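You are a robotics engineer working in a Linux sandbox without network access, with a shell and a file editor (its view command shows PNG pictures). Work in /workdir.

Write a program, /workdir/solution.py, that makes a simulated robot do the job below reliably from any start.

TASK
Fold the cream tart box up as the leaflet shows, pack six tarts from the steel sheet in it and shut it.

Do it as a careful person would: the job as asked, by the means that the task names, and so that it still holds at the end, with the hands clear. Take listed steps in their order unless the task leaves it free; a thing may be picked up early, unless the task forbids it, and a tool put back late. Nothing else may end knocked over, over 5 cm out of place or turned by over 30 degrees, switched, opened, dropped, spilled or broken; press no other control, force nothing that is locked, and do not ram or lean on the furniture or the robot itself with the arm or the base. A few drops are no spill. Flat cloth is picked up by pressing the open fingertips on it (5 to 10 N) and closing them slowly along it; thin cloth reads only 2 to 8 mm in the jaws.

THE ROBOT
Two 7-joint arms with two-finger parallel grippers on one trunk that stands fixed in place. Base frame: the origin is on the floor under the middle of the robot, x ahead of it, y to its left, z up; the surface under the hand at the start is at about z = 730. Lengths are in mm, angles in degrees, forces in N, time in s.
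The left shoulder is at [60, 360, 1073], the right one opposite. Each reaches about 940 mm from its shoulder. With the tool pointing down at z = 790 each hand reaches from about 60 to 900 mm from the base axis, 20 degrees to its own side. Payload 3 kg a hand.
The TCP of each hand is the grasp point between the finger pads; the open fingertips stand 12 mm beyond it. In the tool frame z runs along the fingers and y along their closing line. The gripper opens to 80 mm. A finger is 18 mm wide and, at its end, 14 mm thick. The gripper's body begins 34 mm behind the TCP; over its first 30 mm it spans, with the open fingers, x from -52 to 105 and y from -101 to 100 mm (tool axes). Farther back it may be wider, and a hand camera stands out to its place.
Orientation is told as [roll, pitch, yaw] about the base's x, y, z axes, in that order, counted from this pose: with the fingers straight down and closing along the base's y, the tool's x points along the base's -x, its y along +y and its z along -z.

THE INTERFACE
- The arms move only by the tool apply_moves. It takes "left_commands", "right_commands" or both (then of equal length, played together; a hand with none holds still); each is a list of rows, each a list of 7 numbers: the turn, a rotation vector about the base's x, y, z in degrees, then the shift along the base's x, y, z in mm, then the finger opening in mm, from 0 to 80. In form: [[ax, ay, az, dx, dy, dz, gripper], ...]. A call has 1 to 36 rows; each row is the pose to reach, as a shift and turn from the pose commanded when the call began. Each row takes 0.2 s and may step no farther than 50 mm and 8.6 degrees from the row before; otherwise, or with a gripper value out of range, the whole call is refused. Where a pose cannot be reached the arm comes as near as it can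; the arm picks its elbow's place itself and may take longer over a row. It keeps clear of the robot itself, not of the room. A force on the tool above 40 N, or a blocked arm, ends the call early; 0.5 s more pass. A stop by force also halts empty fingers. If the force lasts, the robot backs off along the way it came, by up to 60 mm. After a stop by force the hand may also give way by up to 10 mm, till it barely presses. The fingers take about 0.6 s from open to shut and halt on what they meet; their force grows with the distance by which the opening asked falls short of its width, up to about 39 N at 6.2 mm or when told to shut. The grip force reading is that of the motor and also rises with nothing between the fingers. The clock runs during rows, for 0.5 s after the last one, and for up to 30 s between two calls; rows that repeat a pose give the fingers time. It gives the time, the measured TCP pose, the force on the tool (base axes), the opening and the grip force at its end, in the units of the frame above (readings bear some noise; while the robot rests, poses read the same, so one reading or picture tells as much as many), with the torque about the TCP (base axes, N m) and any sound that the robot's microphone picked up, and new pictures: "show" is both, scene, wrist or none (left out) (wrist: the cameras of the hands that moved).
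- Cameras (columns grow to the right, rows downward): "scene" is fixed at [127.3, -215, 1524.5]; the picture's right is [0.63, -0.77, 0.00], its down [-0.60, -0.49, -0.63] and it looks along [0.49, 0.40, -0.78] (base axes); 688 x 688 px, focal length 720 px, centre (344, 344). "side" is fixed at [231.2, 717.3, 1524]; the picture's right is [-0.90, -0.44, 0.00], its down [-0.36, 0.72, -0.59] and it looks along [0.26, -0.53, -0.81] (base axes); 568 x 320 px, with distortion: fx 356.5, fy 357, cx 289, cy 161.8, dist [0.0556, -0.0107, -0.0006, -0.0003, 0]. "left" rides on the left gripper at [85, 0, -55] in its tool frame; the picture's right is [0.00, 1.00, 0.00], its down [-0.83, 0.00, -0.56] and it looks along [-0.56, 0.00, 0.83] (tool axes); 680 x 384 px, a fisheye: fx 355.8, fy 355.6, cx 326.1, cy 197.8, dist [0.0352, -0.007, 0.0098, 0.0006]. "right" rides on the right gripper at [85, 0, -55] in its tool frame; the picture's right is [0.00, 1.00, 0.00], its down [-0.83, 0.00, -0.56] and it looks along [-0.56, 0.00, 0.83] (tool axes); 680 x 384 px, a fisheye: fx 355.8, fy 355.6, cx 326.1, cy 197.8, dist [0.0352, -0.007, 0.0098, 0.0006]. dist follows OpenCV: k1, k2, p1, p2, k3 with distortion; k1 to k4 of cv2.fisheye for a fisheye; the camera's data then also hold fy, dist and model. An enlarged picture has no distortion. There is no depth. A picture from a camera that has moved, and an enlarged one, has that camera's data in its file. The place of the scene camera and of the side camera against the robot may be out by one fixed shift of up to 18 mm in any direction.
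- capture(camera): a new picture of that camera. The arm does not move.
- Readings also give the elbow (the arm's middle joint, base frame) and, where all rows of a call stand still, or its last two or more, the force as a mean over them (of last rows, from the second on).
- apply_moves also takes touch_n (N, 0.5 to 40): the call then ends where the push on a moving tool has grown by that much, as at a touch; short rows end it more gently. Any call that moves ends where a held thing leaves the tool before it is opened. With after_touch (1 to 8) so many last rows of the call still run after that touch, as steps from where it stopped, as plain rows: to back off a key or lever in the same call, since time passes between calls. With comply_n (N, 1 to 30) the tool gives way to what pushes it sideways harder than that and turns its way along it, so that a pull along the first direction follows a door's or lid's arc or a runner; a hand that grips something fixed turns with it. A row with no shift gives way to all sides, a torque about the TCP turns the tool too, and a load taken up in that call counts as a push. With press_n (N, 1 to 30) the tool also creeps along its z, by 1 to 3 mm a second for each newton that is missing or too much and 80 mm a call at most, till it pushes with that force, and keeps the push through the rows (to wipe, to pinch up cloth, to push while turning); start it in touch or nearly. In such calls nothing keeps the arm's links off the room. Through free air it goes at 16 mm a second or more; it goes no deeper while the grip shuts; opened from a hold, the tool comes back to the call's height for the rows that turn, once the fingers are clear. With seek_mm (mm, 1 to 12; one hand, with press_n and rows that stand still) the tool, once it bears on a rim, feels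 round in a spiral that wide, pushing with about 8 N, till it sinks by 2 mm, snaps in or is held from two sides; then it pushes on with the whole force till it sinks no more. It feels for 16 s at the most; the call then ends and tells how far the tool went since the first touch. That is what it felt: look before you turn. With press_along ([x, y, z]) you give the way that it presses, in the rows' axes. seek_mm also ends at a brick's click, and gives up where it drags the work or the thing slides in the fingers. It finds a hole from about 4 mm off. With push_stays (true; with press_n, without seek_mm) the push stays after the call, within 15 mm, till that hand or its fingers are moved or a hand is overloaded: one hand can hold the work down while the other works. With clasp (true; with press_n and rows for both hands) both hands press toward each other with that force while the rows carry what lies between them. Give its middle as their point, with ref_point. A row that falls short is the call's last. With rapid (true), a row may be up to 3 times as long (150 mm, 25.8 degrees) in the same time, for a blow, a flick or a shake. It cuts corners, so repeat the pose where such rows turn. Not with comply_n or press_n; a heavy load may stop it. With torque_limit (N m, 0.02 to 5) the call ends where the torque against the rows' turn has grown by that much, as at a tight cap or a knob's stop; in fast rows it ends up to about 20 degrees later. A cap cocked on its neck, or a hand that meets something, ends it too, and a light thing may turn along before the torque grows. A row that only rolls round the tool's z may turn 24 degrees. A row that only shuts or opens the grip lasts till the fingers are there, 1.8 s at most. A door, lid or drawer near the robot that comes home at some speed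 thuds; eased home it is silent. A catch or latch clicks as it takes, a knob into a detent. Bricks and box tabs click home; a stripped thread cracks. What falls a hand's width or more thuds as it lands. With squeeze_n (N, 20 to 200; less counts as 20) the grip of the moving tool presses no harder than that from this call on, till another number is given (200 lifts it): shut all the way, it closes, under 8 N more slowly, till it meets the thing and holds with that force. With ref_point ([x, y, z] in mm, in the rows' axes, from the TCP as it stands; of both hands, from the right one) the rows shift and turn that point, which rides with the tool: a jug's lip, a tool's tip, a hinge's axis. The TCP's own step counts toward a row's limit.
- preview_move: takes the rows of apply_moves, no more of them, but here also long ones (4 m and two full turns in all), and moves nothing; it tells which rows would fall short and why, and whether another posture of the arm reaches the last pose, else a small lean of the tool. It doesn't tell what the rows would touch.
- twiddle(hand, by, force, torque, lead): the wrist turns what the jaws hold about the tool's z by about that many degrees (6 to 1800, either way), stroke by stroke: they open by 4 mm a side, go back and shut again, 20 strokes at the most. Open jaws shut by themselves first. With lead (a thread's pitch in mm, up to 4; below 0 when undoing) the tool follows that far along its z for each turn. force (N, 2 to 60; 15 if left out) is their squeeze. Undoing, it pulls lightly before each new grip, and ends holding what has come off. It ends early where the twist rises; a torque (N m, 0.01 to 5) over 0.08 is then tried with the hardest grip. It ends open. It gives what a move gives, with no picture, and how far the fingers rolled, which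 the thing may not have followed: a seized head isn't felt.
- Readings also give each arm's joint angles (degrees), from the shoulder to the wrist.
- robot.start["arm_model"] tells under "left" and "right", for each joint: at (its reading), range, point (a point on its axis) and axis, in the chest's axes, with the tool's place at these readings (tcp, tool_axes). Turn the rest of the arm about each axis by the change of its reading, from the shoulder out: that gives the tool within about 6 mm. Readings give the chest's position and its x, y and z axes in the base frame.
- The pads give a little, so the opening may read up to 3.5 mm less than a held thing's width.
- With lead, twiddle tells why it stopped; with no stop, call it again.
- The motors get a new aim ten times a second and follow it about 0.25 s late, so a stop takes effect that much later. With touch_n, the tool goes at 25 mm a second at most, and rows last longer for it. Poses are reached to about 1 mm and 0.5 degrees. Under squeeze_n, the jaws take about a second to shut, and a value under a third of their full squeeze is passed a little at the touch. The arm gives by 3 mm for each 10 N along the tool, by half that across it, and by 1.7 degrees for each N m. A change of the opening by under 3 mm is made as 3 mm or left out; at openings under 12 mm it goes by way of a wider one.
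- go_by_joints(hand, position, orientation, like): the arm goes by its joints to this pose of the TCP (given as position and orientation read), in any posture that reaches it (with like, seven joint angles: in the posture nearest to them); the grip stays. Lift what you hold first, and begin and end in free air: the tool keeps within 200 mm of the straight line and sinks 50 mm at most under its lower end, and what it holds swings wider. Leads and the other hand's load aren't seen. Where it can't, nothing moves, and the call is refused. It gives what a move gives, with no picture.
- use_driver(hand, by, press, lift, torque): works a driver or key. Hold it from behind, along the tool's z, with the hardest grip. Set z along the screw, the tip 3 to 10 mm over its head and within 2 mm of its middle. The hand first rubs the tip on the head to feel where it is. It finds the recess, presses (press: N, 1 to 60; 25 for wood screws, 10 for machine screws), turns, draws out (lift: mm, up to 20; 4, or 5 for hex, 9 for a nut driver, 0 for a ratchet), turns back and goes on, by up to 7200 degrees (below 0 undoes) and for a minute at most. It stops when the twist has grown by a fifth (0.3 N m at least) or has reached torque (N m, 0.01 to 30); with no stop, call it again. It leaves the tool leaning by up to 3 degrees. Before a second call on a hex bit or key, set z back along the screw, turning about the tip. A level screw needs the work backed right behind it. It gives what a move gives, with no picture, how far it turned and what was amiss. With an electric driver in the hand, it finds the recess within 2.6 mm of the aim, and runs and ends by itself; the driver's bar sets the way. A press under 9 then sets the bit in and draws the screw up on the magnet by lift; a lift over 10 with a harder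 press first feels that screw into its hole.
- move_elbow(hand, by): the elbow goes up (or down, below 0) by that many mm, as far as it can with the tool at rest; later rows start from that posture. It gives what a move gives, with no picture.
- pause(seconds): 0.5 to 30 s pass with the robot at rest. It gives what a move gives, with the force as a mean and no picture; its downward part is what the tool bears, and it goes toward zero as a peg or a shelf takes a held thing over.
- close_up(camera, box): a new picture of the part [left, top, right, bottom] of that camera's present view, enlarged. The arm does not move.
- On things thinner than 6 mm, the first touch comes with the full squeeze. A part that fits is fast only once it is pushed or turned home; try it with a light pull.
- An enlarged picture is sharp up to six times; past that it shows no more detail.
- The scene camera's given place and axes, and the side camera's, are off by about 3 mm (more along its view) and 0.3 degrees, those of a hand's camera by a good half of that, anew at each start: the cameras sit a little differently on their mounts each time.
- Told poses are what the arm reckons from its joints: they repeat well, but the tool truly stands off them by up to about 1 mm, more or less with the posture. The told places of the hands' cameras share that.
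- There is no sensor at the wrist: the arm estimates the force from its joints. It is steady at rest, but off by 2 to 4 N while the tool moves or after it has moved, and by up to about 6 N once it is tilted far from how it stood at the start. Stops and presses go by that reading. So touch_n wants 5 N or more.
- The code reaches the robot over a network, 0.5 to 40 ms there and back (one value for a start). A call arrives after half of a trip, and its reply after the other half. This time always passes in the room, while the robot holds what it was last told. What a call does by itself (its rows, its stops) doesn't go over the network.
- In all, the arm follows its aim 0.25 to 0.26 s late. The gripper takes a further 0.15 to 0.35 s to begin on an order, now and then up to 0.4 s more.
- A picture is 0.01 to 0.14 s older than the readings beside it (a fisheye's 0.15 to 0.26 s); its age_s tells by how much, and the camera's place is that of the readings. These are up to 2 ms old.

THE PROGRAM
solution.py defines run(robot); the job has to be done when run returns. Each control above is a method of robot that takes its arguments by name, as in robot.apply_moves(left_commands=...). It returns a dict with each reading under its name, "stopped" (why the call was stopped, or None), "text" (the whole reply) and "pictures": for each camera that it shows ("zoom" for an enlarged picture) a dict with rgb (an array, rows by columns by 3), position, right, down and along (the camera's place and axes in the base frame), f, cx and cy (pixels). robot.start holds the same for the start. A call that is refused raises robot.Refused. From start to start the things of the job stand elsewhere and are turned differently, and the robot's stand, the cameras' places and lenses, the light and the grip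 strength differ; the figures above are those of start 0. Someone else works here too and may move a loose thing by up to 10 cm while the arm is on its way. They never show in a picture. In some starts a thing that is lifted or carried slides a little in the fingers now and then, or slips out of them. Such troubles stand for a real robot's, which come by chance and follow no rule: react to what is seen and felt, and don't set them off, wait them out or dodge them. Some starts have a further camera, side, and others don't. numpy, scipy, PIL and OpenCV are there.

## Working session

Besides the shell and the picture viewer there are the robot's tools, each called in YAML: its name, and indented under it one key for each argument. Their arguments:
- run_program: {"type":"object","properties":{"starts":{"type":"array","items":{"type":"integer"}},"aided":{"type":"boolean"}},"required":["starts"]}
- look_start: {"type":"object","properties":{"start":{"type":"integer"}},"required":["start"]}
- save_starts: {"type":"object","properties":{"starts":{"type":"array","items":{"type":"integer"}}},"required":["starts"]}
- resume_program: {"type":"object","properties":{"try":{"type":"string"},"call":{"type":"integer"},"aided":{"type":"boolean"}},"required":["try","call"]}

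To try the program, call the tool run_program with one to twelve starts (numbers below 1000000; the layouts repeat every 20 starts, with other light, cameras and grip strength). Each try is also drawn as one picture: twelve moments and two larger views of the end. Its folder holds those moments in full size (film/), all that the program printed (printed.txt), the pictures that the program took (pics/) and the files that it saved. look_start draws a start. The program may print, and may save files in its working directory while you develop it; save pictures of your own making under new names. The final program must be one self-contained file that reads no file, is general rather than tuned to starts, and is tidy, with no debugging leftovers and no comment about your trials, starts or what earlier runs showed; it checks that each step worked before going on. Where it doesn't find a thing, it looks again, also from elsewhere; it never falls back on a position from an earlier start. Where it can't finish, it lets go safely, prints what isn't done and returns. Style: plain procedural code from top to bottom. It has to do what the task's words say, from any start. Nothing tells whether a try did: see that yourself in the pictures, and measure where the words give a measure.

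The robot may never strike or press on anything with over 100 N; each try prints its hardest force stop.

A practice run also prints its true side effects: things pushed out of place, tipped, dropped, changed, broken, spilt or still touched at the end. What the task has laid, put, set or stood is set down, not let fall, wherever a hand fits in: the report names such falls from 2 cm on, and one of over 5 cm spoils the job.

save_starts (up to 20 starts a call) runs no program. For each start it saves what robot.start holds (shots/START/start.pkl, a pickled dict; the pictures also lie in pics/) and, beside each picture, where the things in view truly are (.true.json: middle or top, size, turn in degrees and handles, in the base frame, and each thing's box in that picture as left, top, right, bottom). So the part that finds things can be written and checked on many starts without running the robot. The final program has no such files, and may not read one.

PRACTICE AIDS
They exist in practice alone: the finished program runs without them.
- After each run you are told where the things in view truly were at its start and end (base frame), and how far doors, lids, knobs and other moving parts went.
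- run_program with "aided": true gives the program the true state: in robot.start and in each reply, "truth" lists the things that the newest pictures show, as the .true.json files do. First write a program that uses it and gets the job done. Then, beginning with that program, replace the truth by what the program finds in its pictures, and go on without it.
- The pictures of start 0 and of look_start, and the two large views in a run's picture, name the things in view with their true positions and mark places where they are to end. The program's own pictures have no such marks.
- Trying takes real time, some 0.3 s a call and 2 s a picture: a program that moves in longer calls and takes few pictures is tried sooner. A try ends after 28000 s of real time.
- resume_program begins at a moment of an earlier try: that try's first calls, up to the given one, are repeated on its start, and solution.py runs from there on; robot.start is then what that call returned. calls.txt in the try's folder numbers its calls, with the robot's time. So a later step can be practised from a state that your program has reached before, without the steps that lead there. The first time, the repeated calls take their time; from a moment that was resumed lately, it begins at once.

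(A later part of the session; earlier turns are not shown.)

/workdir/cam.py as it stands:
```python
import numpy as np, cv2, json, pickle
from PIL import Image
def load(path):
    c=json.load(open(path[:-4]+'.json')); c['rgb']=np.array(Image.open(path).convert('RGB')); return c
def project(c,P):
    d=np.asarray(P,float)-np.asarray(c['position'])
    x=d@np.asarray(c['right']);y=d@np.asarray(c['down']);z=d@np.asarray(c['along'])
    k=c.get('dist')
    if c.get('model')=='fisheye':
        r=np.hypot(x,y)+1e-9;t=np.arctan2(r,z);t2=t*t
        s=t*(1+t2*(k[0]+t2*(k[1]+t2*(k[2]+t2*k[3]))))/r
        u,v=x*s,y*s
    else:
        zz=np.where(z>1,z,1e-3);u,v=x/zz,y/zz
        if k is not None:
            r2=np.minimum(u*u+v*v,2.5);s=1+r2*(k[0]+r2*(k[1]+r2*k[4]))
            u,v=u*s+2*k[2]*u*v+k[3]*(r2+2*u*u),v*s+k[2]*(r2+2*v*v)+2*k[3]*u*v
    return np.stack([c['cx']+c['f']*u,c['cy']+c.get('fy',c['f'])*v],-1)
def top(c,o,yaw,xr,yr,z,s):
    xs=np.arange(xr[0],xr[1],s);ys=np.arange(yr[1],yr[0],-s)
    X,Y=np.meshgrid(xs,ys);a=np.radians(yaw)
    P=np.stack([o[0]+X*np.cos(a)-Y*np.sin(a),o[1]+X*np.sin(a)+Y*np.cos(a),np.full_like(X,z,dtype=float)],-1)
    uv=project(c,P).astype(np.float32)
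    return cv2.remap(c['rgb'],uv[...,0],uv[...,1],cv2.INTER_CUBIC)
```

```bash
cd /workdir; cat src/g_run.py; cat src/d_look.py
```

```text
# ---------------------------------------------------------------- the job

TRIES = 8
FOLD_YAWS, LID_YAWS = (0, 95), (-5, 15)
LOCKED_FRONT = {'front wall': 89, 'wall top': 84, 'inner wall': 95, 'left side': 89, 'right side': 89}


def attempt(stances, later, yaws, action, *arguments):
    """Make room for a step and run it; where it meets trouble, free the hands. Tells whether it ran through."""
    try:
        make_room(stances, later, yaws)
        action(*arguments)
        return True
    except Trouble as trouble:
        print('Trouble:', trouble)
        if isinstance(trouble, OutOfReach):
            S['shunned'].append(box_place())
        let_go()
        return False


def do_flap(part, least, later, yaws):
    name = part['name']
    ears = [ear for ear, panel in PANELS.items() if panel[0] == name]
    choices = [{name: angle, **dict.fromkeys(ears, EAR_SPLAY if angle > 60 else 0)}
               for angle in (least + 10, least + 20, least, least - 12, 40, 25, 10, 0)]
    for _ in range(TRIES):
        through = attempt(flap_stances(part), later, yaws, fold_flap, part)
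        locate(choices)
        if through and S['box'][name] >= least:
            return
    raise Unfinished(f'the {name} does not stay up')


def do_ear(part, later):
    name = part['name']
    for _ in range(TRIES):
        through = attempt(ear_stances(part), later, FOLD_YAWS, fold_ear, part)
        moved = locate([{name: angle} for angle in (86, 40, 20, 0, EAR_SPLAY)])
        if through and moved < 12 and S['box'][name] > 60:
            return
    raise Unfinished(f'the {name} is not folded in')


def front_is_up():
    return S['box'].get('front wall') == LOCKED_FRONT['front wall']


def do_front():
    loose = [{'front wall': a, 'wall top': b, 'inner wall': c}
             for a, b, c in ((70, 60, 60), (51, 52, 63), (55, 55, 45), (50, 45, 15), (52, 30, 4), (50, 10, 4), (48, 0, 0),
                             (35, 0, 0), (20, 0, 0), (10, 0, 0), (0, 0, 0))]
    S['clicks'] = 0
    for _ in range(TRIES):
        for hand in HANDS:
            if S['box'].get('front wall', 0) > 20 and S['box'][hand + ' side'] < 83:
                attempt([{hand: on_side(hand)}], front_stances(), FOLD_YAWS, straighten_side, hand)
                locate()
        if not (S['clicks'] and front_is_up()):
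            attempt(front_stances(), [], FOLD_YAWS, roll_front)
            locate([LOCKED_FRONT] + loose)
        if front_is_up():
            through = attempt([{'right': on_rim(45)}], [], (-90, 120), press_front)
            locate([LOCKED_FRONT] + loose)
            if through and S['clicks'] and front_is_up():
                return
    raise Unfinished('the front wall is not locked')


def do_back(later):
    for _ in range(TRIES):
        through = attempt(back_stances(), later, LID_YAWS, raise_back)
        locate([{'back wall': angle, 'lid': 4} for angle in (35, 42, 50, 28, 20, 10, 0)])
        if through and S['box']['back wall'] + S['box']['lid'] > 30:
            return
    raise Unfinished('the back wall does not stay up')


def do_tarts():
    """Pack the tarts one by one; after each miss the next grip is a little narrower."""
    spots, misses = [], 0
    for _ in range(16):
        inside, outside = look_at_tarts()
        if len(inside) >= 6:
            S['sheet top'] = 10
            return
        if outside:
            taken = [to_box([*tart, TABLE])[:2] for tart in inside]
            if len(inside) < min(len(spots), 6 - len(outside)):
                taken += spots
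            spot = free_spot(taken)
            if attempt(pack_stances(), shut_stances(), LID_YAWS, pack_tart, outside, spot, TART_GRIP - min(misses, 3)):
                spots, misses = spots + [spot[:2]], 0
            else:
                misses += 1
    raise Unfinished('not all six tarts are packed')


def do_lid():
    for _ in range(TRIES):
        through = attempt(shut_stances(), [], LID_YAWS, shut_lid)
        locate([{'back wall': a, 'lid': b} for a, b in ((88, 92), (84, 76), (75, 62), (63, 50), (58, 30), (50, 10), (35, 4))])
        if through and S['box']['back wall'] + S['box']['lid'] > 168:
            return
    raise Unfinished('the lid is not shut')


def do_edge():
    for _ in range(TRIES):
        if push_needed() < 15:
            return
        try:
            push_box(push_needed())
        except Trouble as trouble:
            print('Trouble:', trouble)
        let_go()
        locate()
    raise Unfinished("the box still overhangs the table's edge")


def steps():
    """The leaflet's steps in their order: each one's title, function and arguments."""
    walls = [flap_stances(part) for part in SIDES] + [ear_stances(part) for part in EARS] + [front_stances()]
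    lid = back_stances() + pack_stances() + shut_stances()
    return ([('finding the blank and the tarts', survey)]
            + [(part['name'], do_flap, part, 70, sum(walls[i + 1:], []), FOLD_YAWS) for i, part in enumerate(SIDES)]
            + [(part['name'], do_ear, part, sum(walls[i + 3:], [])) for i, part in enumerate(EARS)]
            + [('front wall', do_front)]
            + [(part['name'], do_flap, part, 78, flap_stances(WINGS[1]), FOLD_YAWS) for part in WINGS]
            + [('tuck', do_flap, TUCK, 54, lid, LID_YAWS), ('back wall', do_back, lid),
               ('packing the tarts', do_tarts), ('shutting the lid', do_lid),
               ("setting the box back from the table's edge", do_edge)])


def begin(robot):
    S.update(robot=robot, reply=robot.start, arms=robot.start['arm_model'], chest=np.array(robot.start['chest position']),
             clicks=0, pinning=None, mat={}, mount={hand: np.zeros(7) for hand in HANDS})
    S['at work'] = False
    S['shoulder'] = {hand: S['chest'] + S['arms'][hand]['point'][0] for hand in HANDS}
    S['aim'] = {hand: measured(hand) + (80,) for hand in HANDS}


def run(robot):
    begin(robot)
    todo = steps()
    try:
        while todo:
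            _, action, *arguments = todo[0]
            S['shunned'] = []
            action(*arguments)
            todo.pop(0)
        print('The box is folded, packed and shut.')
    except (Trouble, Unfinished, robot.Refused) as reason:
        let_go()
        print('Stopped:', reason)
        print('Not done:', ', '.join(title for title, *_ in todo))


# ---------------------------------------------------------------- keeping track of the box

def parked(hand):
    return above(370, min(S.get('wall', 650) - 155, 600), 340, -90) if hand == 'left' else above(420, -170, 290, 90)


def let_go():
    """Free both hands from whatever they touch and lift them clear. A pinning hand holds the card down till last."""
    for _ in range(3):
        pinning, S['pinning'] = S['pinning'], None
        ways = {}
        for hand in HANDS:
            position, axes, opening = S['aim'][hand]
            gap = S['reply'][hand + '_finger_gap']
            loose = position, axes, min(gap + 24, 80) if S['reply'][hand + '_finger_force'] > 1 else opening
            rise = max(0, 90 - tip_height(hand))
            ways[hand] = [loose] * 4 + [raised(loose, rise / 5), raised(loose, rise)]
        with suppress(Trouble):
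            if pinning:
                move(pinning, [raised((*measured(pinning), 80), CARD - 3 - tip_height(pinning))], mm=2)
                move(OTHER[pinning], ways.pop(OTHER[pinning]), mm=15)
            return move_both(ways, mm=15)


def drawn_in(hand, pose, by=150):
    """A pose shifted toward the hand's own shoulder, as far as the arm can fold, but not close to the trunk."""
    home = (S['shoulder'][hand] - pose[0]) * [1, 1, 0]
    x, y, z = pose[0] + unit(home) * np.clip(np.linalg.norm(home) - 440, 0, by)
    return np.array([max(x, min(pose[0][0], 380)), y, z]), pose[1], pose[2]


def draw_back(hand):
    """Raise an arm's elbow and take its hand to its parking place."""
    with suppress(S['robot'].Refused):
        S['reply'] = S['robot'].move_elbow(hand=hand, by=250)
    pose = S['aim'][hand]
    move(hand, [drawn_in(hand, pose) if hand == 'right' else raised(drawn_in(hand, pose, 30), max(0, 200 - tip_height(hand)))])
    go({hand: parked(hand)}, 280)
    set_posture(hand)


def lift_to(goals):
    """Bring hands to goals high over the table, one by one where they are in each other's way."""
    for order in ((), HANDS[::-1], HANDS, HANDS[::-1]):
        try:
            for hand in order:
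                draw_back(hand)
            if max(tip_height(hand) for hand in HANDS) < 120:
                move('right', [drawn_in('right', S['aim']['right'])])
            go(goals, 280 if order else 200)
            break
        except Trouble as trouble:
            print('On lifting the hands:', trouble)
            let_go()
    else:
        raise Unfinished('the hands cannot be lifted clear')
    for hand in goals:
        set_posture(hand)


def overview():
    """A picture of the box from each hand, high on either side of it."""
    corners = np.vstack(list(panel_corners(S['box']).values()))
    x, y, _ = (corners.min(0) + corners.max(0)) / 2
    x, y = np.clip(x, 380, 560), np.clip(y, 0, 340)
    lift_to({'left': above(x, y + 135, 280, -90), 'right': above(x, y - 135, 280, 90)})
    S['views'] = [snap(hand) for hand in HANDS]
    return S['views']


def distance_moved(a, b):
    return np.linalg.norm((to_world([(0, -100, 0), (0, 200, 0)], a) - to_world([(0, -100, 0), (0, 200, 0)], b)), axis=1).max()


def sprung_hinges(box):
    """The creases that have been bent and stand at whatever angle they have sprung back to."""
    walls = ['left side', 'right side', 'front wall', 'wall top', 'inner wall'] if box.get('inner wall', 0) < 90 else []
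    splayed = [name for name in PANELS if name.endswith('ear') and box.get(name, 0) < -3]
    return splayed + [name for name in walls + ['left wing', 'right wing', 'tuck', 'back wall', 'lid'] if box.get(name, 0) > 3]


def rated_fit(views, guess, most_doubt):
    """The box fitted from a guess: how well the pictures bear it out, whether that is enough, and the box."""
    box, agreeing, spread = fit(views, guess, sprung_hinges(guess), (10, 6, 4, 3))
    doubt = contradiction(views, box)
    return agreeing * (1 - 2 * doubt), agreeing > 60 and spread < 1.5 and doubt < most_doubt, box


def locate(choices=({},)):
    """Look where the box is and, if a hand got to work on it, which set of hinge angles it has. Gives how far it has moved."""
    before, choices = S['box'], choices if S['at work'] else [{}]
    for span, most_doubt in ((0, 0.15), (24, 0.15), (60, 0.2), (60, 0.28)):
        views = overview()
        expected = {**before, **choices[0]}
        found = search(views, expected, before['yaw'] + np.arange(-span, span + 1, 4)) if span else expected
        places = [before, fit(views, found)[0]]
        guesses = [scan_hinges(views, place, choices) for place in places]
        if span:
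            guesses += [{**place, **choice} for place in places for choice in choices]
        _, enough, S['box'] = max((rated_fit(views, guess, most_doubt) for guess in guesses), key=lambda rating: rating[0])
        if enough:
            return distance_moved(before, S['box'])
        if not span:
            S['box'] = before
    raise Unfinished('the box cannot be made out')


def confirm_place():
    """Make sure from where the hands are that the box is still where it was seen."""
    views = [snap(hand) for hand in HANDS]
    box, _, spread = fit(views, S['box'], sprung_hinges(S['box']))
    doubted = S.pop('doubted', None)
    confirmed = doubted and distance_moved(doubted, S['box']) < 3
    if not confirmed and (distance_moved(box, S['box']) > 5 + 3 * min(spread, 4) or contradiction(views, box) > 0.35):
        S['doubted'] = S['box']
        raise Trouble('the box seems to have moved')


def hover(stance, height=200, ahead=()):
    """Bring hands to poses just over the box; make sure that it has not moved and that the stances ahead can be reached.

    The right hand comes in low from its own side, under the left arm, whose elbow may be tilted out of its way.
    """
    S['at work'] = False
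    goals = {hand: world(pose) for hand, pose in stance.items()}
    tilt = TILTS[tilted_margins(ahead, [box_place()]).argmax()] if ahead else 0
    go({hand: raised(goal, 65 if tilt else 0) if hand == 'left' else drawn_in(hand, goal) for hand, goal in goals.items()}, height)
    if tilt:
        set_posture('left', tilt)
    go(goals, 0)
    confirm_place()
    if ahead:
        check_reach(ahead)
    S['at work'] = True


def gather_tarts(views):
    """The tarts that the views show, each from the camera that is most nearly over it."""
    sightings = [(np.linalg.norm(tart - view['position'][:2]), tuple(tart)) for view in views for tart in find_tarts(view)]
    tarts = []
    for distance, tart in sorted(sightings):
        if distance < 420 and tart[1] > S['mat end'] - 15 and all(np.linalg.norm(other - tart) > 30 for other in tarts):
            tarts.append(np.array(tart))
    return tarts


def survey():
    """Find the flat blank, the tarts and the bounds of the table, and calibrate the hand cameras on the blank."""
    for x, apart in ((480, 0), (400, -70), (540, 50)):
        lift_to({'left': above(x, 420 + apart, 290, -90), 'right': above(x, -150 - apart, 290, 90)})
        fresh = [snap(hand) for hand in HANDS]
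        S['box'] = fit(fresh, search(fresh, ORIGIN, np.arange(-180, 180, 5)))[0]
        if contradiction(fresh, S['box']) < 0.3:
            break
    else:
        raise Unfinished('the blank is not to be seen')
    for _ in range(3):
        blank = overview()
        x, y, _ = to_world((0, 60, 0))
        x = np.clip(x - 70, 370, 480)
        lift_to({'left': above(x, min(y + 130, 480), 280, -10), 'right': above(x, y - 150, 280, 20)})
        blank += [snap(hand) for hand in HANDS]
        box = calibrate(blank, fit(blank, S['box'])[0])
        if contradiction(blank, box) < 0.1:
            break
        S['mount'] = {hand: np.zeros(7) for hand in HANDS}
        S['box'] = fit(blank[2:], search(blank[2:], box, box['yaw'] + np.arange(-40, 41, 4)))[0]
    S['box'] = box
    views = fresh + blank + [view_of(hand, S['robot'].start['pictures'][hand]) for hand in HANDS]
    find_bounds(views)
    for x, y in ((420, -100), (560, -100), (480, 150)):
        if len(gather_tarts(views)) >= 6:
            break
        lift_to({'left': parked('left'), 'right': above(x, y, 280, 90)})
        views.append(snap('right'))
    tarts = gather_tarts(views)
    if len(tarts) < 4:
        raise Unfinished('the tarts are not to be seen')
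    S['sheet'] = cv2.minAreaRect(np.float32(tarts))
    S['sheet top'] = 26
    find_leaflet(views)


# ---------------------------------------------------------------- moving the box

def on_card(x, y, camera_side):
    return at((x, y, CARD), leaning(camera_side), 14)


def on_side(hand, z=16, opening=None, y=20):
    """Astride the side wall that is nearer to the hand."""
    if opening is None:
        opening = 36 if S['box'].get(hand + ' side', 0) > 70 else 80
    return at((92 * SIDE[hand], y, z), leaning(Y * SIDE[hand]), opening)


SLIDE_GRIPS = [{'left': on_card(*left, left_side), 'right': on_card(*right, right_side)}
               for left, right in (((118, 100), (-118, -103)), ((118, 100), (-20, -150)), ((20, 200), (20, -150)),
                                   ((40, 100), (-118, -103)), ((-20, 100), (-20, -150)))
               for left_side in (X, Y) for right_side in (-X, -Y)]


def along_path(pose, path):
    return [world(pose, dict(zip(PLACE, place))) for place in path]


def slide(goal):
    """Slide the flat blank to a place under the fingertips of both hands."""
    line = np.linspace(box_place(), goal, 6)
    grip = max(SLIDE_GRIPS, key=lambda g: min(work_margin([g], line).min(), 15))
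    path = plan_path(goal, [grip])
    hover({hand: raised(pose, 70) for hand, pose in grip.items()})
    move_both({hand: [world(raised(pose, 4))] for hand, pose in grip.items()}, mm=15)
    move_both({hand: [world(raised(pose, -2.5))] for hand, pose in grip.items()}, mm=1.8)
    move_both({hand: along_path(raised(pose, -2.5), path) for hand, pose in grip.items()}, mm=6, degrees=1.2)
    S['box'] = {**S['box'], **dict(zip(PLACE, goal))}
    move_both({hand: [world(raised(pose, z)) for z in (4, 12, 80)] for hand, pose in grip.items()})


def pinch_side(hand, y=20):
    work(hand, [on_side(hand, y=y)], mm=15)
    work(hand, [on_side(hand, opening=0, y=y)] * 5, squeeze_n=25)
    if S['reply'][hand + '_finger_gap'] < 0.8:
        raise Trouble('the side wall is not between the fingers')


def release_side(hand, y=20):
    work(hand, [on_side(hand, opening=0, y=y)] + [on_side(hand, y=y)] * 4 + [on_side(hand, 90, y=y)], mm=20)


def take_side(hand):
    lift_to({OTHER[hand]: parked(OTHER[hand])})
    hover({hand: on_side(hand, 75)})
    pinch_side(hand)


def straighten_side(hand):
    take_side(hand)
    release_side(hand)


def carry(goal, hands):
    """Take the box by a side wall and lead it over the table to a place. Where an arm has fallen short, the hands take turns."""
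    line = np.linspace(box_place(), goal, 6)
    room = {hand: np.min([stance_margin({hand: on_side(hand, z)}, line, 0) for z in (16, 120)]) for hand in hands}
    able = sorted((hand for hand in hands if room[hand] >= min(max(room.values()), 0)), key=room.get, reverse=True)
    hand = able[len(S['shunned']) % len(able)]
    path = plan_path(goal, [{hand: on_side(hand)}])
    take_side(hand)
    move(hand, along_path(on_side(hand, 17.5, 0), path), mm=12, degrees=4)
    S['box'] = {**S['box'], **dict(zip(PLACE, goal))}
    release_side(hand)


def make_room(stances, later, yaws):
    """Move the box, if need be, to where the hands have room for their stances."""
    for attempt in range(5):
        room = step_margin(stances, yaws, [box_place()])[0] + 2 * attempt
        if room >= 5:
            return
        goal, best = best_place(stances, later, yaws)
        if room >= best - 5:
            return
        upright = [hand for hand in HANDS if S['box'].get(hand + ' side', 0) > 36]
        if upright:
            carry(goal, upright)
        else:
            slide(goal)
        locate()
```

```bash
cd /workdir; ls runs | grep '^134'; ls runs/134_start1039; cat runs/134_start1039/printed.txt; ls runs/134_start1039/pics | grep png | tr '\n' ' '; echo; ls runs/134_start1034/pics | grep png | tail -25 | tr '\n' ' '; cat off.py
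```

```text
134_start1024
134_start1025
134_start1026
134_start1027
134_start1028
134_start1029
134_start1030
134_start1031
134_start1032
134_start1033
134_start1034
134_start1039
calls.txt
film
film.png
pics
printed.txt
solution.py
Trouble: the box seems to have moved
Trouble: the box seems to have moved
Trouble: the box seems to have moved
Trouble: the box seems to have moved
Stopped: the front wall is not locked
Not done: front wall, left wing, right wing, tuck, back wall, packing the tarts, shutting the lid, setting the box back from the table's edge
000_left.png 000_right.png 000_scene.png 000_side.png 002_left.png 003_right.png 007_left.png 008_right.png 010_left.png 011_right.png 016_left.png 017_right.png 046_left.png 047_right.png 052_left.png 053_right.png 062_left.png 063_right.png 068_left.png 069_right.png 095_left.png 096_right.png 100_left.png 101_right.png 125_left.png 126_right.png 130_left.png 131_right.png 139_left.png 140_right.png 144_left.png 145_right.png 160_left.png 161_right.png 165_left.png 166_right.png 180_left.png 181_right.png 187_left.png 188_right.png 194_left.png 195_right.png 199_left.png 200_right.png 215_left.png 216_right.png 222_left.png 223_right.png 229_left.png 230_right.png 233_left.png 234_right.png 249_left.png 250_right.png 253_left.png 254_right.png 287_left.png 288_right.png 291_left.png 292_right.png 297_left.png 298_right.png 301_left.png 302_right.png 334_left.png 335_right.png 339_left.png 340_right.png 344_left.png 345_right.png 348_left.png 349_right.png 382_left.png 383_right.png 386_left.png 387_right.png 391_left.png 392_right.png 395_left.png 396_right.png 429_left.png 430_right.png 433_left.png 434_right.png 439_left.png 440_right.png 
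621_right.png 622_right.png 624_right.png 631_left.png 632_right.png 636_right.png 638_right.png 646_left.png 647_right.png 648_right.png 650_left.png 651_right.png 652_right.png 654_right.png 662_left.png 663_right.png 666_right.png 669_left.png 670_right.png 691_left.png 692_right.png 697_left.png 698_right.png 704_left.png 705_right.png import glob,json,time,sys,os
import numpy as np
from PIL import Image
from cam import load
np.set_printoptions(precision=2,suppress=True,linewidth=220)
for f in sorted(glob.glob('/workdir/src/[a-g]_*.py')): exec(compile(open(f).read(),f,'exec'))
def reset():
    S.clear(); S.update(mat={},mount={h:np.zeros(7) for h in HANDS},shoulder={'left':np.array([60,360,1073.]),'right':np.array([60,-360,1073.])})
def views_in(d):
    out=[]
    for f in sorted(glob.glob(d+'/pics/*.png'),key=lambda f:int(os.path.basename(f).split('_')[0])):
        h=os.path.basename(f)[:-4].split('_')[1]
        if h in HANDS:
            c=load(f); v=view_of(h,c); v['file']=f; v['pic']=c; out.append(v)
    return out
def draw(v,box,reach=4):
    im=straightened(v['pic'])[0].astype(np.uint8).copy()
    for p in outline_points(v,box)[2]: cv2.circle(im,tuple(int(round(x)) for x in p),1,(255,0,0),-1)
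    for p in edge_matches(v,box,reach)[2]: cv2.circle(im,tuple(int(round(x)) for x in p),1,(0,255,0),-1)
    return im
def sheet(ims,cols,name='pics/m.png',scale=1):
    ims=[cv2.resize(i,None,fx=scale,fy=scale,interpolation=cv2.INTER_AREA) for i in ims]
    ims+=[ims[0]*0]*(-len(ims)%cols)
    Image.fromarray(np.vstack([np.hstack(ims[i:i+cols]) for i in range(0,len(ims),cols)])).save(name)
def state(d,step=-1):
    reset(); L=[json.loads(l) for l in open(d+'/state.jsonl')]
    st=(L[-1] if step<0 else [l for l in L if l['step']==step][0])['S']
    S.update(st)
    for k in ('mount','shoulder'): S[k]={h:np.array(v) for h,v in st[k].items()}
    S['chest']=np.array(S['chest'])
def pics(d,nums):
    out=[]
    for n in nums:
        f=glob.glob(d+'/pics/%03d_*.png'%n)[0]; h=os.path.basename(f)[:-4].split('_')[1]
        c=load(f); v=view_of(h,c); v['file']=f; v['pic']=c; out.append(v)
    return out
def last(d,k=2):
    return pics(d,sorted(int(os.path.basename(f)[:3]) for f in glob.glob(d+'/pics/*.png'))[-k:])
def verdict(v,box):
    im=straightened(v['pic'])[0].astype(np.uint8).copy()
    _,_,spots,normals=outline_points(v,box)
    if len(spots):
      inner,outer=sample(v['warmth'],spots[:,None]+normals[:,None]*[[-4],[4]],0.6).T
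      for p,i,o in zip(spots,inner,outer):
        c=(255,0,0) if i<0.3 else (255,0,255) if 0.95<o<1.5 else (0,255,0) if i>0.8 and o<0.3 else (255,255,0)
        cv2.circle(im,tuple(int(round(x)) for x in p),2,c,-1)
    return im[20:500,110:810]
def at_call(d,call,k=2):
    caps=[int(c[0]) for c in (l.split() for l in open(d+'/calls.txt')) if c[-1]=='capture']
    nums=sorted(int(os.path.basename(f).split('_')[0]) for f in glob.glob(d+'/pics/*.png'))
    n=len(nums)-len(caps)+sum(c<=call for c in caps)
    return pics(d,nums[n-k:n])
def recalibrate(d):
    reset(); caps=[int(c[0]) for c in (l.split() for l in open(d+'/calls.txt')) if c[-1]=='capture']
    V=at_call(d,caps[5],6); fresh,blank=V[:2],V[2:]
    S['box']=fit(fresh,search(fresh,ORIGIN,np.arange(-180,180,5)))[0]
    S['box']=calibrate(blank,fit(blank,S['box'])[0])
    views=V+pics0(d); find_bounds(views); S['sheet']=cv2.minAreaRect(np.float32(gather_tarts(views))); S['sheet top']=26; find_leaflet(views)
def pics0(d):
    out=[]
    for h in HANDS:
        for f in glob.glob(d+'/pics/000_%s.png'%h):
            c=load(f); v=view_of(h,c); v['file']=f; v['pic']=c; out.append(v)
    return out
def bs(b): return '(%.1f %.1f %.1f) '%(b['x'],b['y'],b['yaw'])+' '.join('%s=%.0f'%(''.join(w[0] for w in k.split()) if ' ' in k else k,v) for k,v in b.items() if k not in PLACE)
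```

```bash
cd /workdir; cat > t19a.py <<'E'
import sys,glob,os,cv2,numpy as np
d=sys.argv[1]; nums=[int(x) for x in sys.argv[2:]]
L=[]
for n in nums:
    f=glob.glob(d+'/pics/%03d_*.png'%n)[0]; im=cv2.imread(f); cv2.putText(im,os.path.basename(f),(4,16),0,0.55,(0,255,255),1); L.append(im)
L+=[L[0]*0]*(-len(L)%2)
cv2.imwrite('/tmp/s.png',np.vstack([np.hstack(L[i:i+2]) for i in range(0,len(L),2)]))
E
python3 t19a.py runs/134_start1039 222 223 229 230 233 234 249 250; cp /tmp/s.png /tmp/s1.png; python3 t19a.py runs/134_start1034 662 663 697 698; cat src/b_vision.py
```

```text
# ---------------------------------------------------------------- the box as hinged panels

def band(half_width, y0, y1):
    return [(-half_width, y0), (half_width, y0), (half_width, y1), (-half_width, y1)]


def blank_panels():
    """Each panel of the flat blank: its parent, a point of its crease, the way out from it, its outline."""
    panels = {
        'base': (None, (0, 0), X, band(91.5, -76.5, 76.5)),
        'front wall': ('base', (0, -76.5), -Y, band(92.8, -121.7, -76.5)),
        'wall top': ('front wall', (0, -121.7), -Y, band(88.5, -128.4, -121.7)),
        'inner wall': ('wall top', (0, -128.4), -Y, [(-88.5, -128.4), (88.5, -128.4), (85.7, -170.2), (-85.7, -170.2)]),
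        'back wall': ('base', (0, 76.5), Y, band(91.5, 76.5, 121.5)),
        'lid': ('back wall', (0, 121.5), Y, band(87.5, 121.5, 264.5)),
        'tuck': ('lid', (0, 264.5), Y, [(-82.2, 264.5), (82.2, 264.5), (70.5, 301.2), (-70.5, 301.2)]),
    }
    for hand, s in SIDE.items():
        def mirrored(outline):
            return [(s * x, y) for x, y in outline]
        side = hand + ' side'
        panels[side] = ('base', (s * 91.5, 0), s * X, mirrored([(91.5, -73.5), (136.4, -73.5), (136.4, 73.5), (91.5, 73.5)]))
        panels[hand + ' back ear'] = (side, (0, 73.5), Y, mirrored(
            [(94.8, 73.5), (134.4, 73.5), (134.4, 106), (124, 126.1), (94.8, 126.1)]))
        panels[hand + ' front ear'] = (side, (0, -73.5), -Y, mirrored(
            [(94.8, -73.5), (134.4, -73.5), (134.4, -111), (123.5, -130.6), (94.8, -130.6)]))
        panels[hand + ' wing'] = ('lid', (s * 86.6, 0), s * X, mirrored(
            [(86.6, 127), (98, 133), (108, 142), (117, 155), (123.7, 169), (123.7, 244), (86.6, 258.5)]))
        panels[hand + ' tab'] = ('inner wall', (0, -170.2), -Y, mirrored([(33, -170.2), (67, -170.2), (66, -173.1), (34, -173.1)]))
    return panels


PANELS = blank_panels()
SLABS = {name: np.array([(x, y, z) for z in (0, CARD) for x, y in panel[3]]) for name, panel in PANELS.items()}
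PLACE = ['x', 'y', 'yaw']


def panel_frames(box):
    """For each panel, the turn and shift that take it from the flat blank into the base frame."""
    frames = {None: (rot(Z, box['yaw']), np.array([box['x'], box['y'], TABLE]))}
    for name, (parent, crease, out, _) in PANELS.items():
        turn, shift = frames[parent]
        if box.get(name):
            pivot = np.array([*crease, CARD / 2])
            fold = rot([out[1], -out[0], 0], box[name])
            turn, shift = turn @ fold, shift + turn @ (pivot - fold @ pivot)
        frames[name] = turn, shift
    return frames


def panel_corners(box):
    frames = panel_frames(box)
    return {name: slab @ frames[name][0].T + frames[name][1] for name, slab in SLABS.items()}


# ---------------------------------------------------------------- pictures

FOCAL = 356.0
SIZE = (920, 520)
CENTRE = np.array(SIZE) / 2
CARD_WARMTH = 0.45


def straightened(picture):
    """A fisheye picture as a pinhole camera would take it, and where it has content."""
    u, v = np.meshgrid((np.arange(SIZE[0]) - CENTRE[0]) / FOCAL, (np.arange(SIZE[1]) - CENTRE[1]) / FOCAL)
    radius = np.hypot(u, v) + 1e-9
    angle = np.arctan(radius)
    scale = angle * np.polyval([*picture['dist'][3::-1], 1], angle ** 2) / radius
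    column = (picture['cx'] + picture['f'] * u * scale).astype(np.float32)
    row = (picture['cy'] + picture['fy'] * v * scale).astype(np.float32)
    height, width = picture['rgb'].shape[:2]
    image = cv2.remap(picture['rgb'].astype(np.float32), column, row, cv2.INTER_LINEAR)
    return image, (column > 1) & (row > 1) & (column < width - 2) & (row < height - 2)


def view_of(hand, picture):
    """A picture as warmth: 0 on the mat, about 0.6 on grey, 1 on card and over 2 on pastry."""
    image, seen = straightened(picture)
    red, _, blue = cv2.split(cv2.GaussianBlur(image, (0, 0), 0.7) + 3)
    ratio = np.log(red / blue)
    lit = np.sort(ratio[seen & (blue > 45)])
    bluest = lit[len(lit) // 50]
    level = float(np.median(lit[lit < bluest + 0.1]))
    if hand not in S['mat'] or level < S['mat'][hand] + 0.06:
        S['mat'][hand] = level
    level = S['mat'][hand]
    warmth = np.where(seen & (red + blue > 30), (ratio - level) / CARD_WARMTH, 0.6).astype(np.float32)
    return {'hand': hand, 'warmth': warmth, 'seen': seen, 'bright': red + blue,
            'blueness': blue - red * np.float32(np.exp(-level - CARD_WARMTH)),
            'mat': warmth < 0.3, 'card': (warmth > 0.85) & (warmth < 1.6),
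            'position': np.array(picture['position'], float),
            'axes': np.array([picture['right'], picture['down'], picture['along']], float).T}


def snap(hand):
    return view_of(hand, S['robot'].capture(camera=hand)['pictures'][hand])


def camera(view, mount=None):
    """Place and axes of a view's camera, corrected for how it sits on its mount."""
    mount = S['mount'][view['hand']] if mount is None else mount
    return (view['position'] + view['axes'] @ mount[:3],
            view['axes'] @ Rotation.from_rotvec(np.radians(mount[3:6])).as_matrix())


def project(place, points):
    local = (points - place[0]) @ place[1]
    return CENTRE + FOCAL * local[..., :2] / np.maximum(local[..., 2:], 15)


def sample(image, pixels, outside):
    pixels = np.clip(pixels, -9, 9999).astype(np.float32)
    return cv2.remap(image, pixels[..., 0], pixels[..., 1], cv2.INTER_LINEAR, borderValue=outside)


def filled(polygons, size):
    mask = np.zeros(size[::-1], np.uint8)
    for polygon in polygons:
        cv2.fillConvexPoly(mask, cv2.convexHull(np.round(polygon * 8).astype(np.int32)), 1, shift=3)
    return mask


# ---------------------------------------------------------------- fitting the box to pictures

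def outline_points(view, box):
    """Points of the model's outer outline in a view: their panels, flat places, pixels and outward normals."""
    place = camera(view)
    pixels = {name: project(place, corners) for name, corners in panel_corners(box).items()}
    covered = filled(pixels.values(), SIZE).astype(np.float32)
    frames = panel_frames(box)
    owners, flat, spots, normals = [], [], [], []
    for index, (name, corners) in enumerate(pixels.items()):
        hull = cv2.convexHull(corners.astype(np.float32), returnPoints=False)[:, 0]
        for i, j in zip(hull, np.roll(hull, -1)):
            along = corners[j] - corners[i]
            count = int(min(np.linalg.norm(along), 900) / 5)
            if count:
                points = SLABS[name][i] + (np.arange(count)[:, None] + 0.5) / count * (SLABS[name][j] - SLABS[name][i])
                normal = unit([along[1], -along[0]])
                owners += [index] * count
                flat.append(points)
                spots.append(project(place, points @ frames[name][0].T + frames[name][1]))
                normals += [normal * np.sign(normal @ (corners[i] - corners.mean(0)))] * count
    if not owners:
        return np.zeros(0, int), np.zeros((0, 3)), np.zeros((0, 2)), np.zeros((0, 2))
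    flat, spots, normals = np.vstack(flat), np.vstack(spots), np.array(normals)
    beyond = spots[:, None] + normals[:, None] * np.array([2.0, 4.0, 6.0])[:, None]
    keep = (sample(covered, beyond, 1).max(1) < 0.5) & (sample(view['seen'].astype(np.float32), beyond, 0).min(1) > 0.9)
    return np.array(owners)[keep], flat[keep], spots[keep], normals[keep]


def edge_matches(view, box, reach):
    """For each outline point, the nearest place along its normal where card gives way to mat."""
    owners, flat, spots, normals = outline_points(view, box)
    if not len(owners):
        return owners, flat, spots, normals
    steps = np.arange(-reach - 4, reach + 4.1, 0.5)
    pixels = spots[:, None] + normals[:, None] * steps[:, None]
    warmth, blueness = sample(view['warmth'], pixels, 0.6), sample(view['blueness'], pixels, 0)
    k = np.arange(8, len(steps) - 9)
    half = (blueness[:, k + 6] + blueness[:, k + 8]) / 4
    inside = np.maximum(warmth[:, k - 5], warmth[:, k - 8])
    crossing = ((blueness[:, k] < half) & (blueness[:, k + 1] >= half) & (inside > 0.8) & (inside < 1.7)
                & (warmth[:, k + 6] < 0.35) & (warmth[:, k + 8] < 0.3))
    best = np.where(crossing, abs(steps[k]), np.inf).argmin(1)
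    rows = np.arange(len(best))
    low, high = blueness[rows, k[best]], blueness[rows, k[best] + 1]
    offset = steps[k[best]] + 0.5 * (half[rows, best] - low) / np.maximum(high - low, 1e-3)
    found = crossing[rows, best]
    return owners[found], flat[found], (spots + normals * offset[:, None])[found], normals[found]


def edge_errors(box, views, matches, mounts):
    frames = panel_frames(box)
    turns = np.array([frames[name][0] for name in PANELS])
    shifts = np.array([frames[name][1] for name in PANELS])
    errors = []
    for view, (owners, flat, edges, normals) in zip(views, matches):
        mount = mounts[view['hand']]
        pixels = project(camera(view, mount), np.einsum('nij,nj->ni', turns[owners], flat) + shifts[owners])
        errors.append(((edges - pixels) * normals).sum(1) - mount[6])
    return np.concatenate(errors)


def fit(views, box, hinges=(), reaches=(16, 8, 4, 3)):
    """The box's place and the named hinge angles that suit the outlines best.

    Also gives the number of outline points that agree and how far the place may be off, in mm.
    """
    names = PLACE + list(hinges)
    first = np.array([box.get(name, 0.0) for name in names], float)
    leeway = np.array([15, 15, 8] + [12] * len(hinges), float)
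    bound = np.array([200, 200, 60] + [14] * len(hinges), float)
    values = first
    for reach in reaches:
        matches = [edge_matches(view, {**box, **dict(zip(names, values))}, reach) for view in views]

        def misfit(v):
            return np.r_[edge_errors({**box, **dict(zip(names, v))}, views, matches, S['mount']), (v - first) / leeway]

        result = least_squares(misfit, values, bounds=(first - bound, first + bound), loss='cauchy', f_scale=reach / 4, max_nfev=12)
        values = result.x
    spread = np.sqrt(abs(np.diag(np.linalg.pinv(result.jac.T @ result.jac))))
    agreeing = int((abs(result.fun[:-len(names)]) < 1.5).sum())
    return {**box, **dict(zip(names, values.tolist()))}, agreeing, float(np.linalg.norm(spread[:3] * [1, 1, 2.5]))


def calibrate(views, box):
    """Find the mounts of both hand cameras together with the place of the flat blank."""
    leeway = np.tile([2, 2, 2, 0.25, 0.25, 0.25, 1], 2)
    values = np.r_[[box[name] for name in PLACE], S['mount']['left'], S['mount']['right']]
    for reach in (8, 4, 3):
        matches = [edge_matches(view, box, reach) for view in views]

        def misfit(v):
            mounts = {'left': v[3:10], 'right': v[10:]}
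            return np.r_[edge_errors(dict(zip(PLACE, v)), views, matches, mounts), 3 * v[3:] / leeway]

        values = least_squares(misfit, values, loss='soft_l1', f_scale=reach / 4, max_nfev=12).x
        box = dict(zip(PLACE, values.tolist()))
        S['mount'] = {'left': values[3:10], 'right': values[10:]}
    return box


# ---------------------------------------------------------------- the table from above

CELL = 4.0
GRID = np.stack(np.meshgrid(np.arange(100, 1100, CELL), np.arange(-480, 1000, CELL), indexing='ij'), -1)


def from_above(view, key, places=GRID, height=0.0, outside=0.0):
    points = np.concatenate([places, np.full(places.shape[:-1] + (1,), TABLE + height)], -1)
    place = camera(view)
    ahead = (points - place[0]) @ place[1][:, 2] > 15
    return np.where(ahead, sample(view[key].astype(np.float32), project(place, points), outside), outside)


def correlate(image, kernel):
    return cv2.filter2D(image.astype(np.float32), -1, kernel.astype(np.float32), borderType=cv2.BORDER_CONSTANT)


def search(views, box, yaws):
    """The place where the box's shadow on the table covers most card and has most mat around it."""
    maps = [(from_above(view, 'card'), from_above(view, 'mat')) for view in views]
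    best = (-np.inf, box)
    for yaw in yaws:
        corners = panel_corners({**box, 'yaw': yaw}).values()
        score = 0
        for view, (card, mat) in zip(views, maps):
            eye = camera(view)[0]
            shadows = [eye + (c - eye) * (eye[2] - TABLE) / np.maximum(eye[2] - c[:, 2:], 40) for c in corners]
            shape = filled([((s[:, :2] - [box['x'], box['y']]) / CELL + 90)[:, ::-1] for s in shadows], (181, 181))
            ring = cv2.dilate(shape, np.ones((7, 7), np.uint8)) - shape
            score = score + correlate(card, shape - 3.0 * ring) + correlate(mat, 3.0 * ring - 2.0 * shape)
        if score.max() > best[0]:
            x, y = GRID[np.unravel_index(score.argmax(), score.shape)]
            best = score.max(), {**box, 'x': x, 'y': y, 'yaw': float(yaw)}
    return best[1]


def over_table(view, pixels):
    """Whether pixels look at the table rather than past its edge, where the floor may have the colour of card."""
    eye, axes = camera(view)
    rays = (pixels - CENTRE) / FOCAL @ axes.T[:2] + axes[:, 2]
    return eye[0] + rays[..., 0] * (TABLE - eye[2]) / np.minimum(rays[..., 2], -1e-3) > S.get('edge', 0) + 12


def contradiction(views, box):
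    """The share of the model's outline that the pictures clearly show to be elsewhere."""
    wrong = right = 0
    for view in views:
        _, _, spots, normals = outline_points(view, box)
        if len(spots):
            inner, outer = sample(view['warmth'], spots[:, None] + normals[:, None] * [[-4], [4]], 0.6).T
            wrong += ((inner < 0.3) | ((outer > 0.95) & (outer < 1.5) & over_table(view, spots))).sum()
            right += ((inner > 0.8) & (outer < 0.3)).sum()
    return wrong / max(wrong + right, 1)


def scan_hinges(views, box, choices):
    """Of several sets of hinge angles, the first that covers about as much card and as little mat as any."""
    pixels = np.indices(SIZE).T
    worth = [(view['card'] & over_table(view, pixels)) - 2.0 * view['mat'] for view in views]
    scores = []
    for choice in choices:
        corners = panel_corners({**box, **choice}).values()
        scores.append(sum((filled([project(camera(view), c) for c in corners], SIZE) * w).sum()
                          for view, w in zip(views, worth)))
    return {**box, **choices[int(np.argmax(np.array(scores) > max(scores) - 150))]}


def find_tarts(view, height=22.5):
    """The middles of the round pastry tops in a view. Tops that touch are told apart by their cores."""
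    places = view['position'][:2] - 400 + np.indices((800, 800)).transpose(1, 2, 0)
    pastry = (from_above(view, 'warmth', places, height) > 1.75).astype(np.uint8)
    pastry = cv2.morphologyEx(pastry, cv2.MORPH_CLOSE, np.ones((3, 3), np.uint8))
    outlines = cv2.findContours(pastry, cv2.RETR_LIST, cv2.CHAIN_APPROX_NONE)[0]
    cv2.drawContours(pastry, [outline for outline in outlines if cv2.contourArea(outline) < 300], -1, 1, cv2.FILLED)
    cores = (cv2.distanceTransform(pastry, cv2.DIST_L2, 5) > 13).astype(np.uint8)
    points, tarts = places[pastry > 0], []
    for core in cv2.findContours(cores, cv2.RETR_EXTERNAL, cv2.CHAIN_APPROX_NONE)[0]:
        (column, row), radius = cv2.minEnclosingCircle(core)
        distances = np.linalg.norm(points - places[round(row), round(column)], axis=1)
        if 3 < radius < 14 and (distances < 19).sum() > 960 and (abs(distances - 27) < 2).sum() < 380:
            tarts.append(points[distances < 24].mean(0))
    return tarts


def mat_map(views):
    """Where the mat shows from above in any of the views."""
    mat = np.max([from_above(view, 'mat') for view in views], 0) > 0.9
    return cv2.morphologyEx(mat.astype(np.uint8), cv2.MORPH_OPEN, np.ones((3, 3), np.uint8)) > 0


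def find_bounds(views):
    """Find the table's near edge, the wall to the left and the mat's end to the right."""
    mat = mat_map(views)
    columns, rows = mat.sum(0) > 25, mat.sum(1) > 25
    if not columns.any() or not rows.any():
        raise Trouble('the mat is not in view')
    S['edge'] = np.percentile(GRID[mat.argmax(0)[columns], 0, 0], 25) - CELL / 2
    S['mat end'] = np.percentile(GRID[0, mat.argmax(1)[rows], 1], 20)
    S['wall'] = max(620, np.percentile(GRID[0, -1 - mat[:, ::-1].argmax(1)[rows], 1], 80))


def find_leaflet(views):
    """Find the leaflet's foot as a long straight gap in the mat."""
    mat = mat_map(views)
    blank = filled([((c[:, :2] - GRID[0, 0]) / CELL)[:, ::-1] for c in panel_corners(S['box']).values()], mat.shape[::-1])
    known = cv2.dilate(blank, np.ones((3, 3), np.uint8)) > 0
    known |= sheet_distance(np.dstack([GRID, np.full(mat.shape, TABLE)])) < 4
    seen = np.max([from_above(view, 'seen') for view in views], 0) > 0.9
    evidence = np.where(mat | known, 1.0, -1.0 * seen) * (GRID[..., 0] > S['edge'] + 150)
    offsets = (np.indices((141, 141)).transpose(1, 2, 0) - 70) * CELL
    best = -np.inf
    for yaw in np.arange(-40, 41, 2.0):
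        depth, across = offsets @ [cos(yaw), sin(yaw)], abs(offsets @ [-sin(yaw), cos(yaw)])
        stand = (depth > 0) & (depth < 40) & (across < 210)
        around = (depth > -40) & (depth < 40) & (across < 250) & ~stand
        score = correlate(evidence, around - 1.5 * stand)
        if score.max() > best:
            best = score.max()
            S['leaflet'] = (*GRID[np.unravel_index(score.argmax(), score.shape)], yaw)
```

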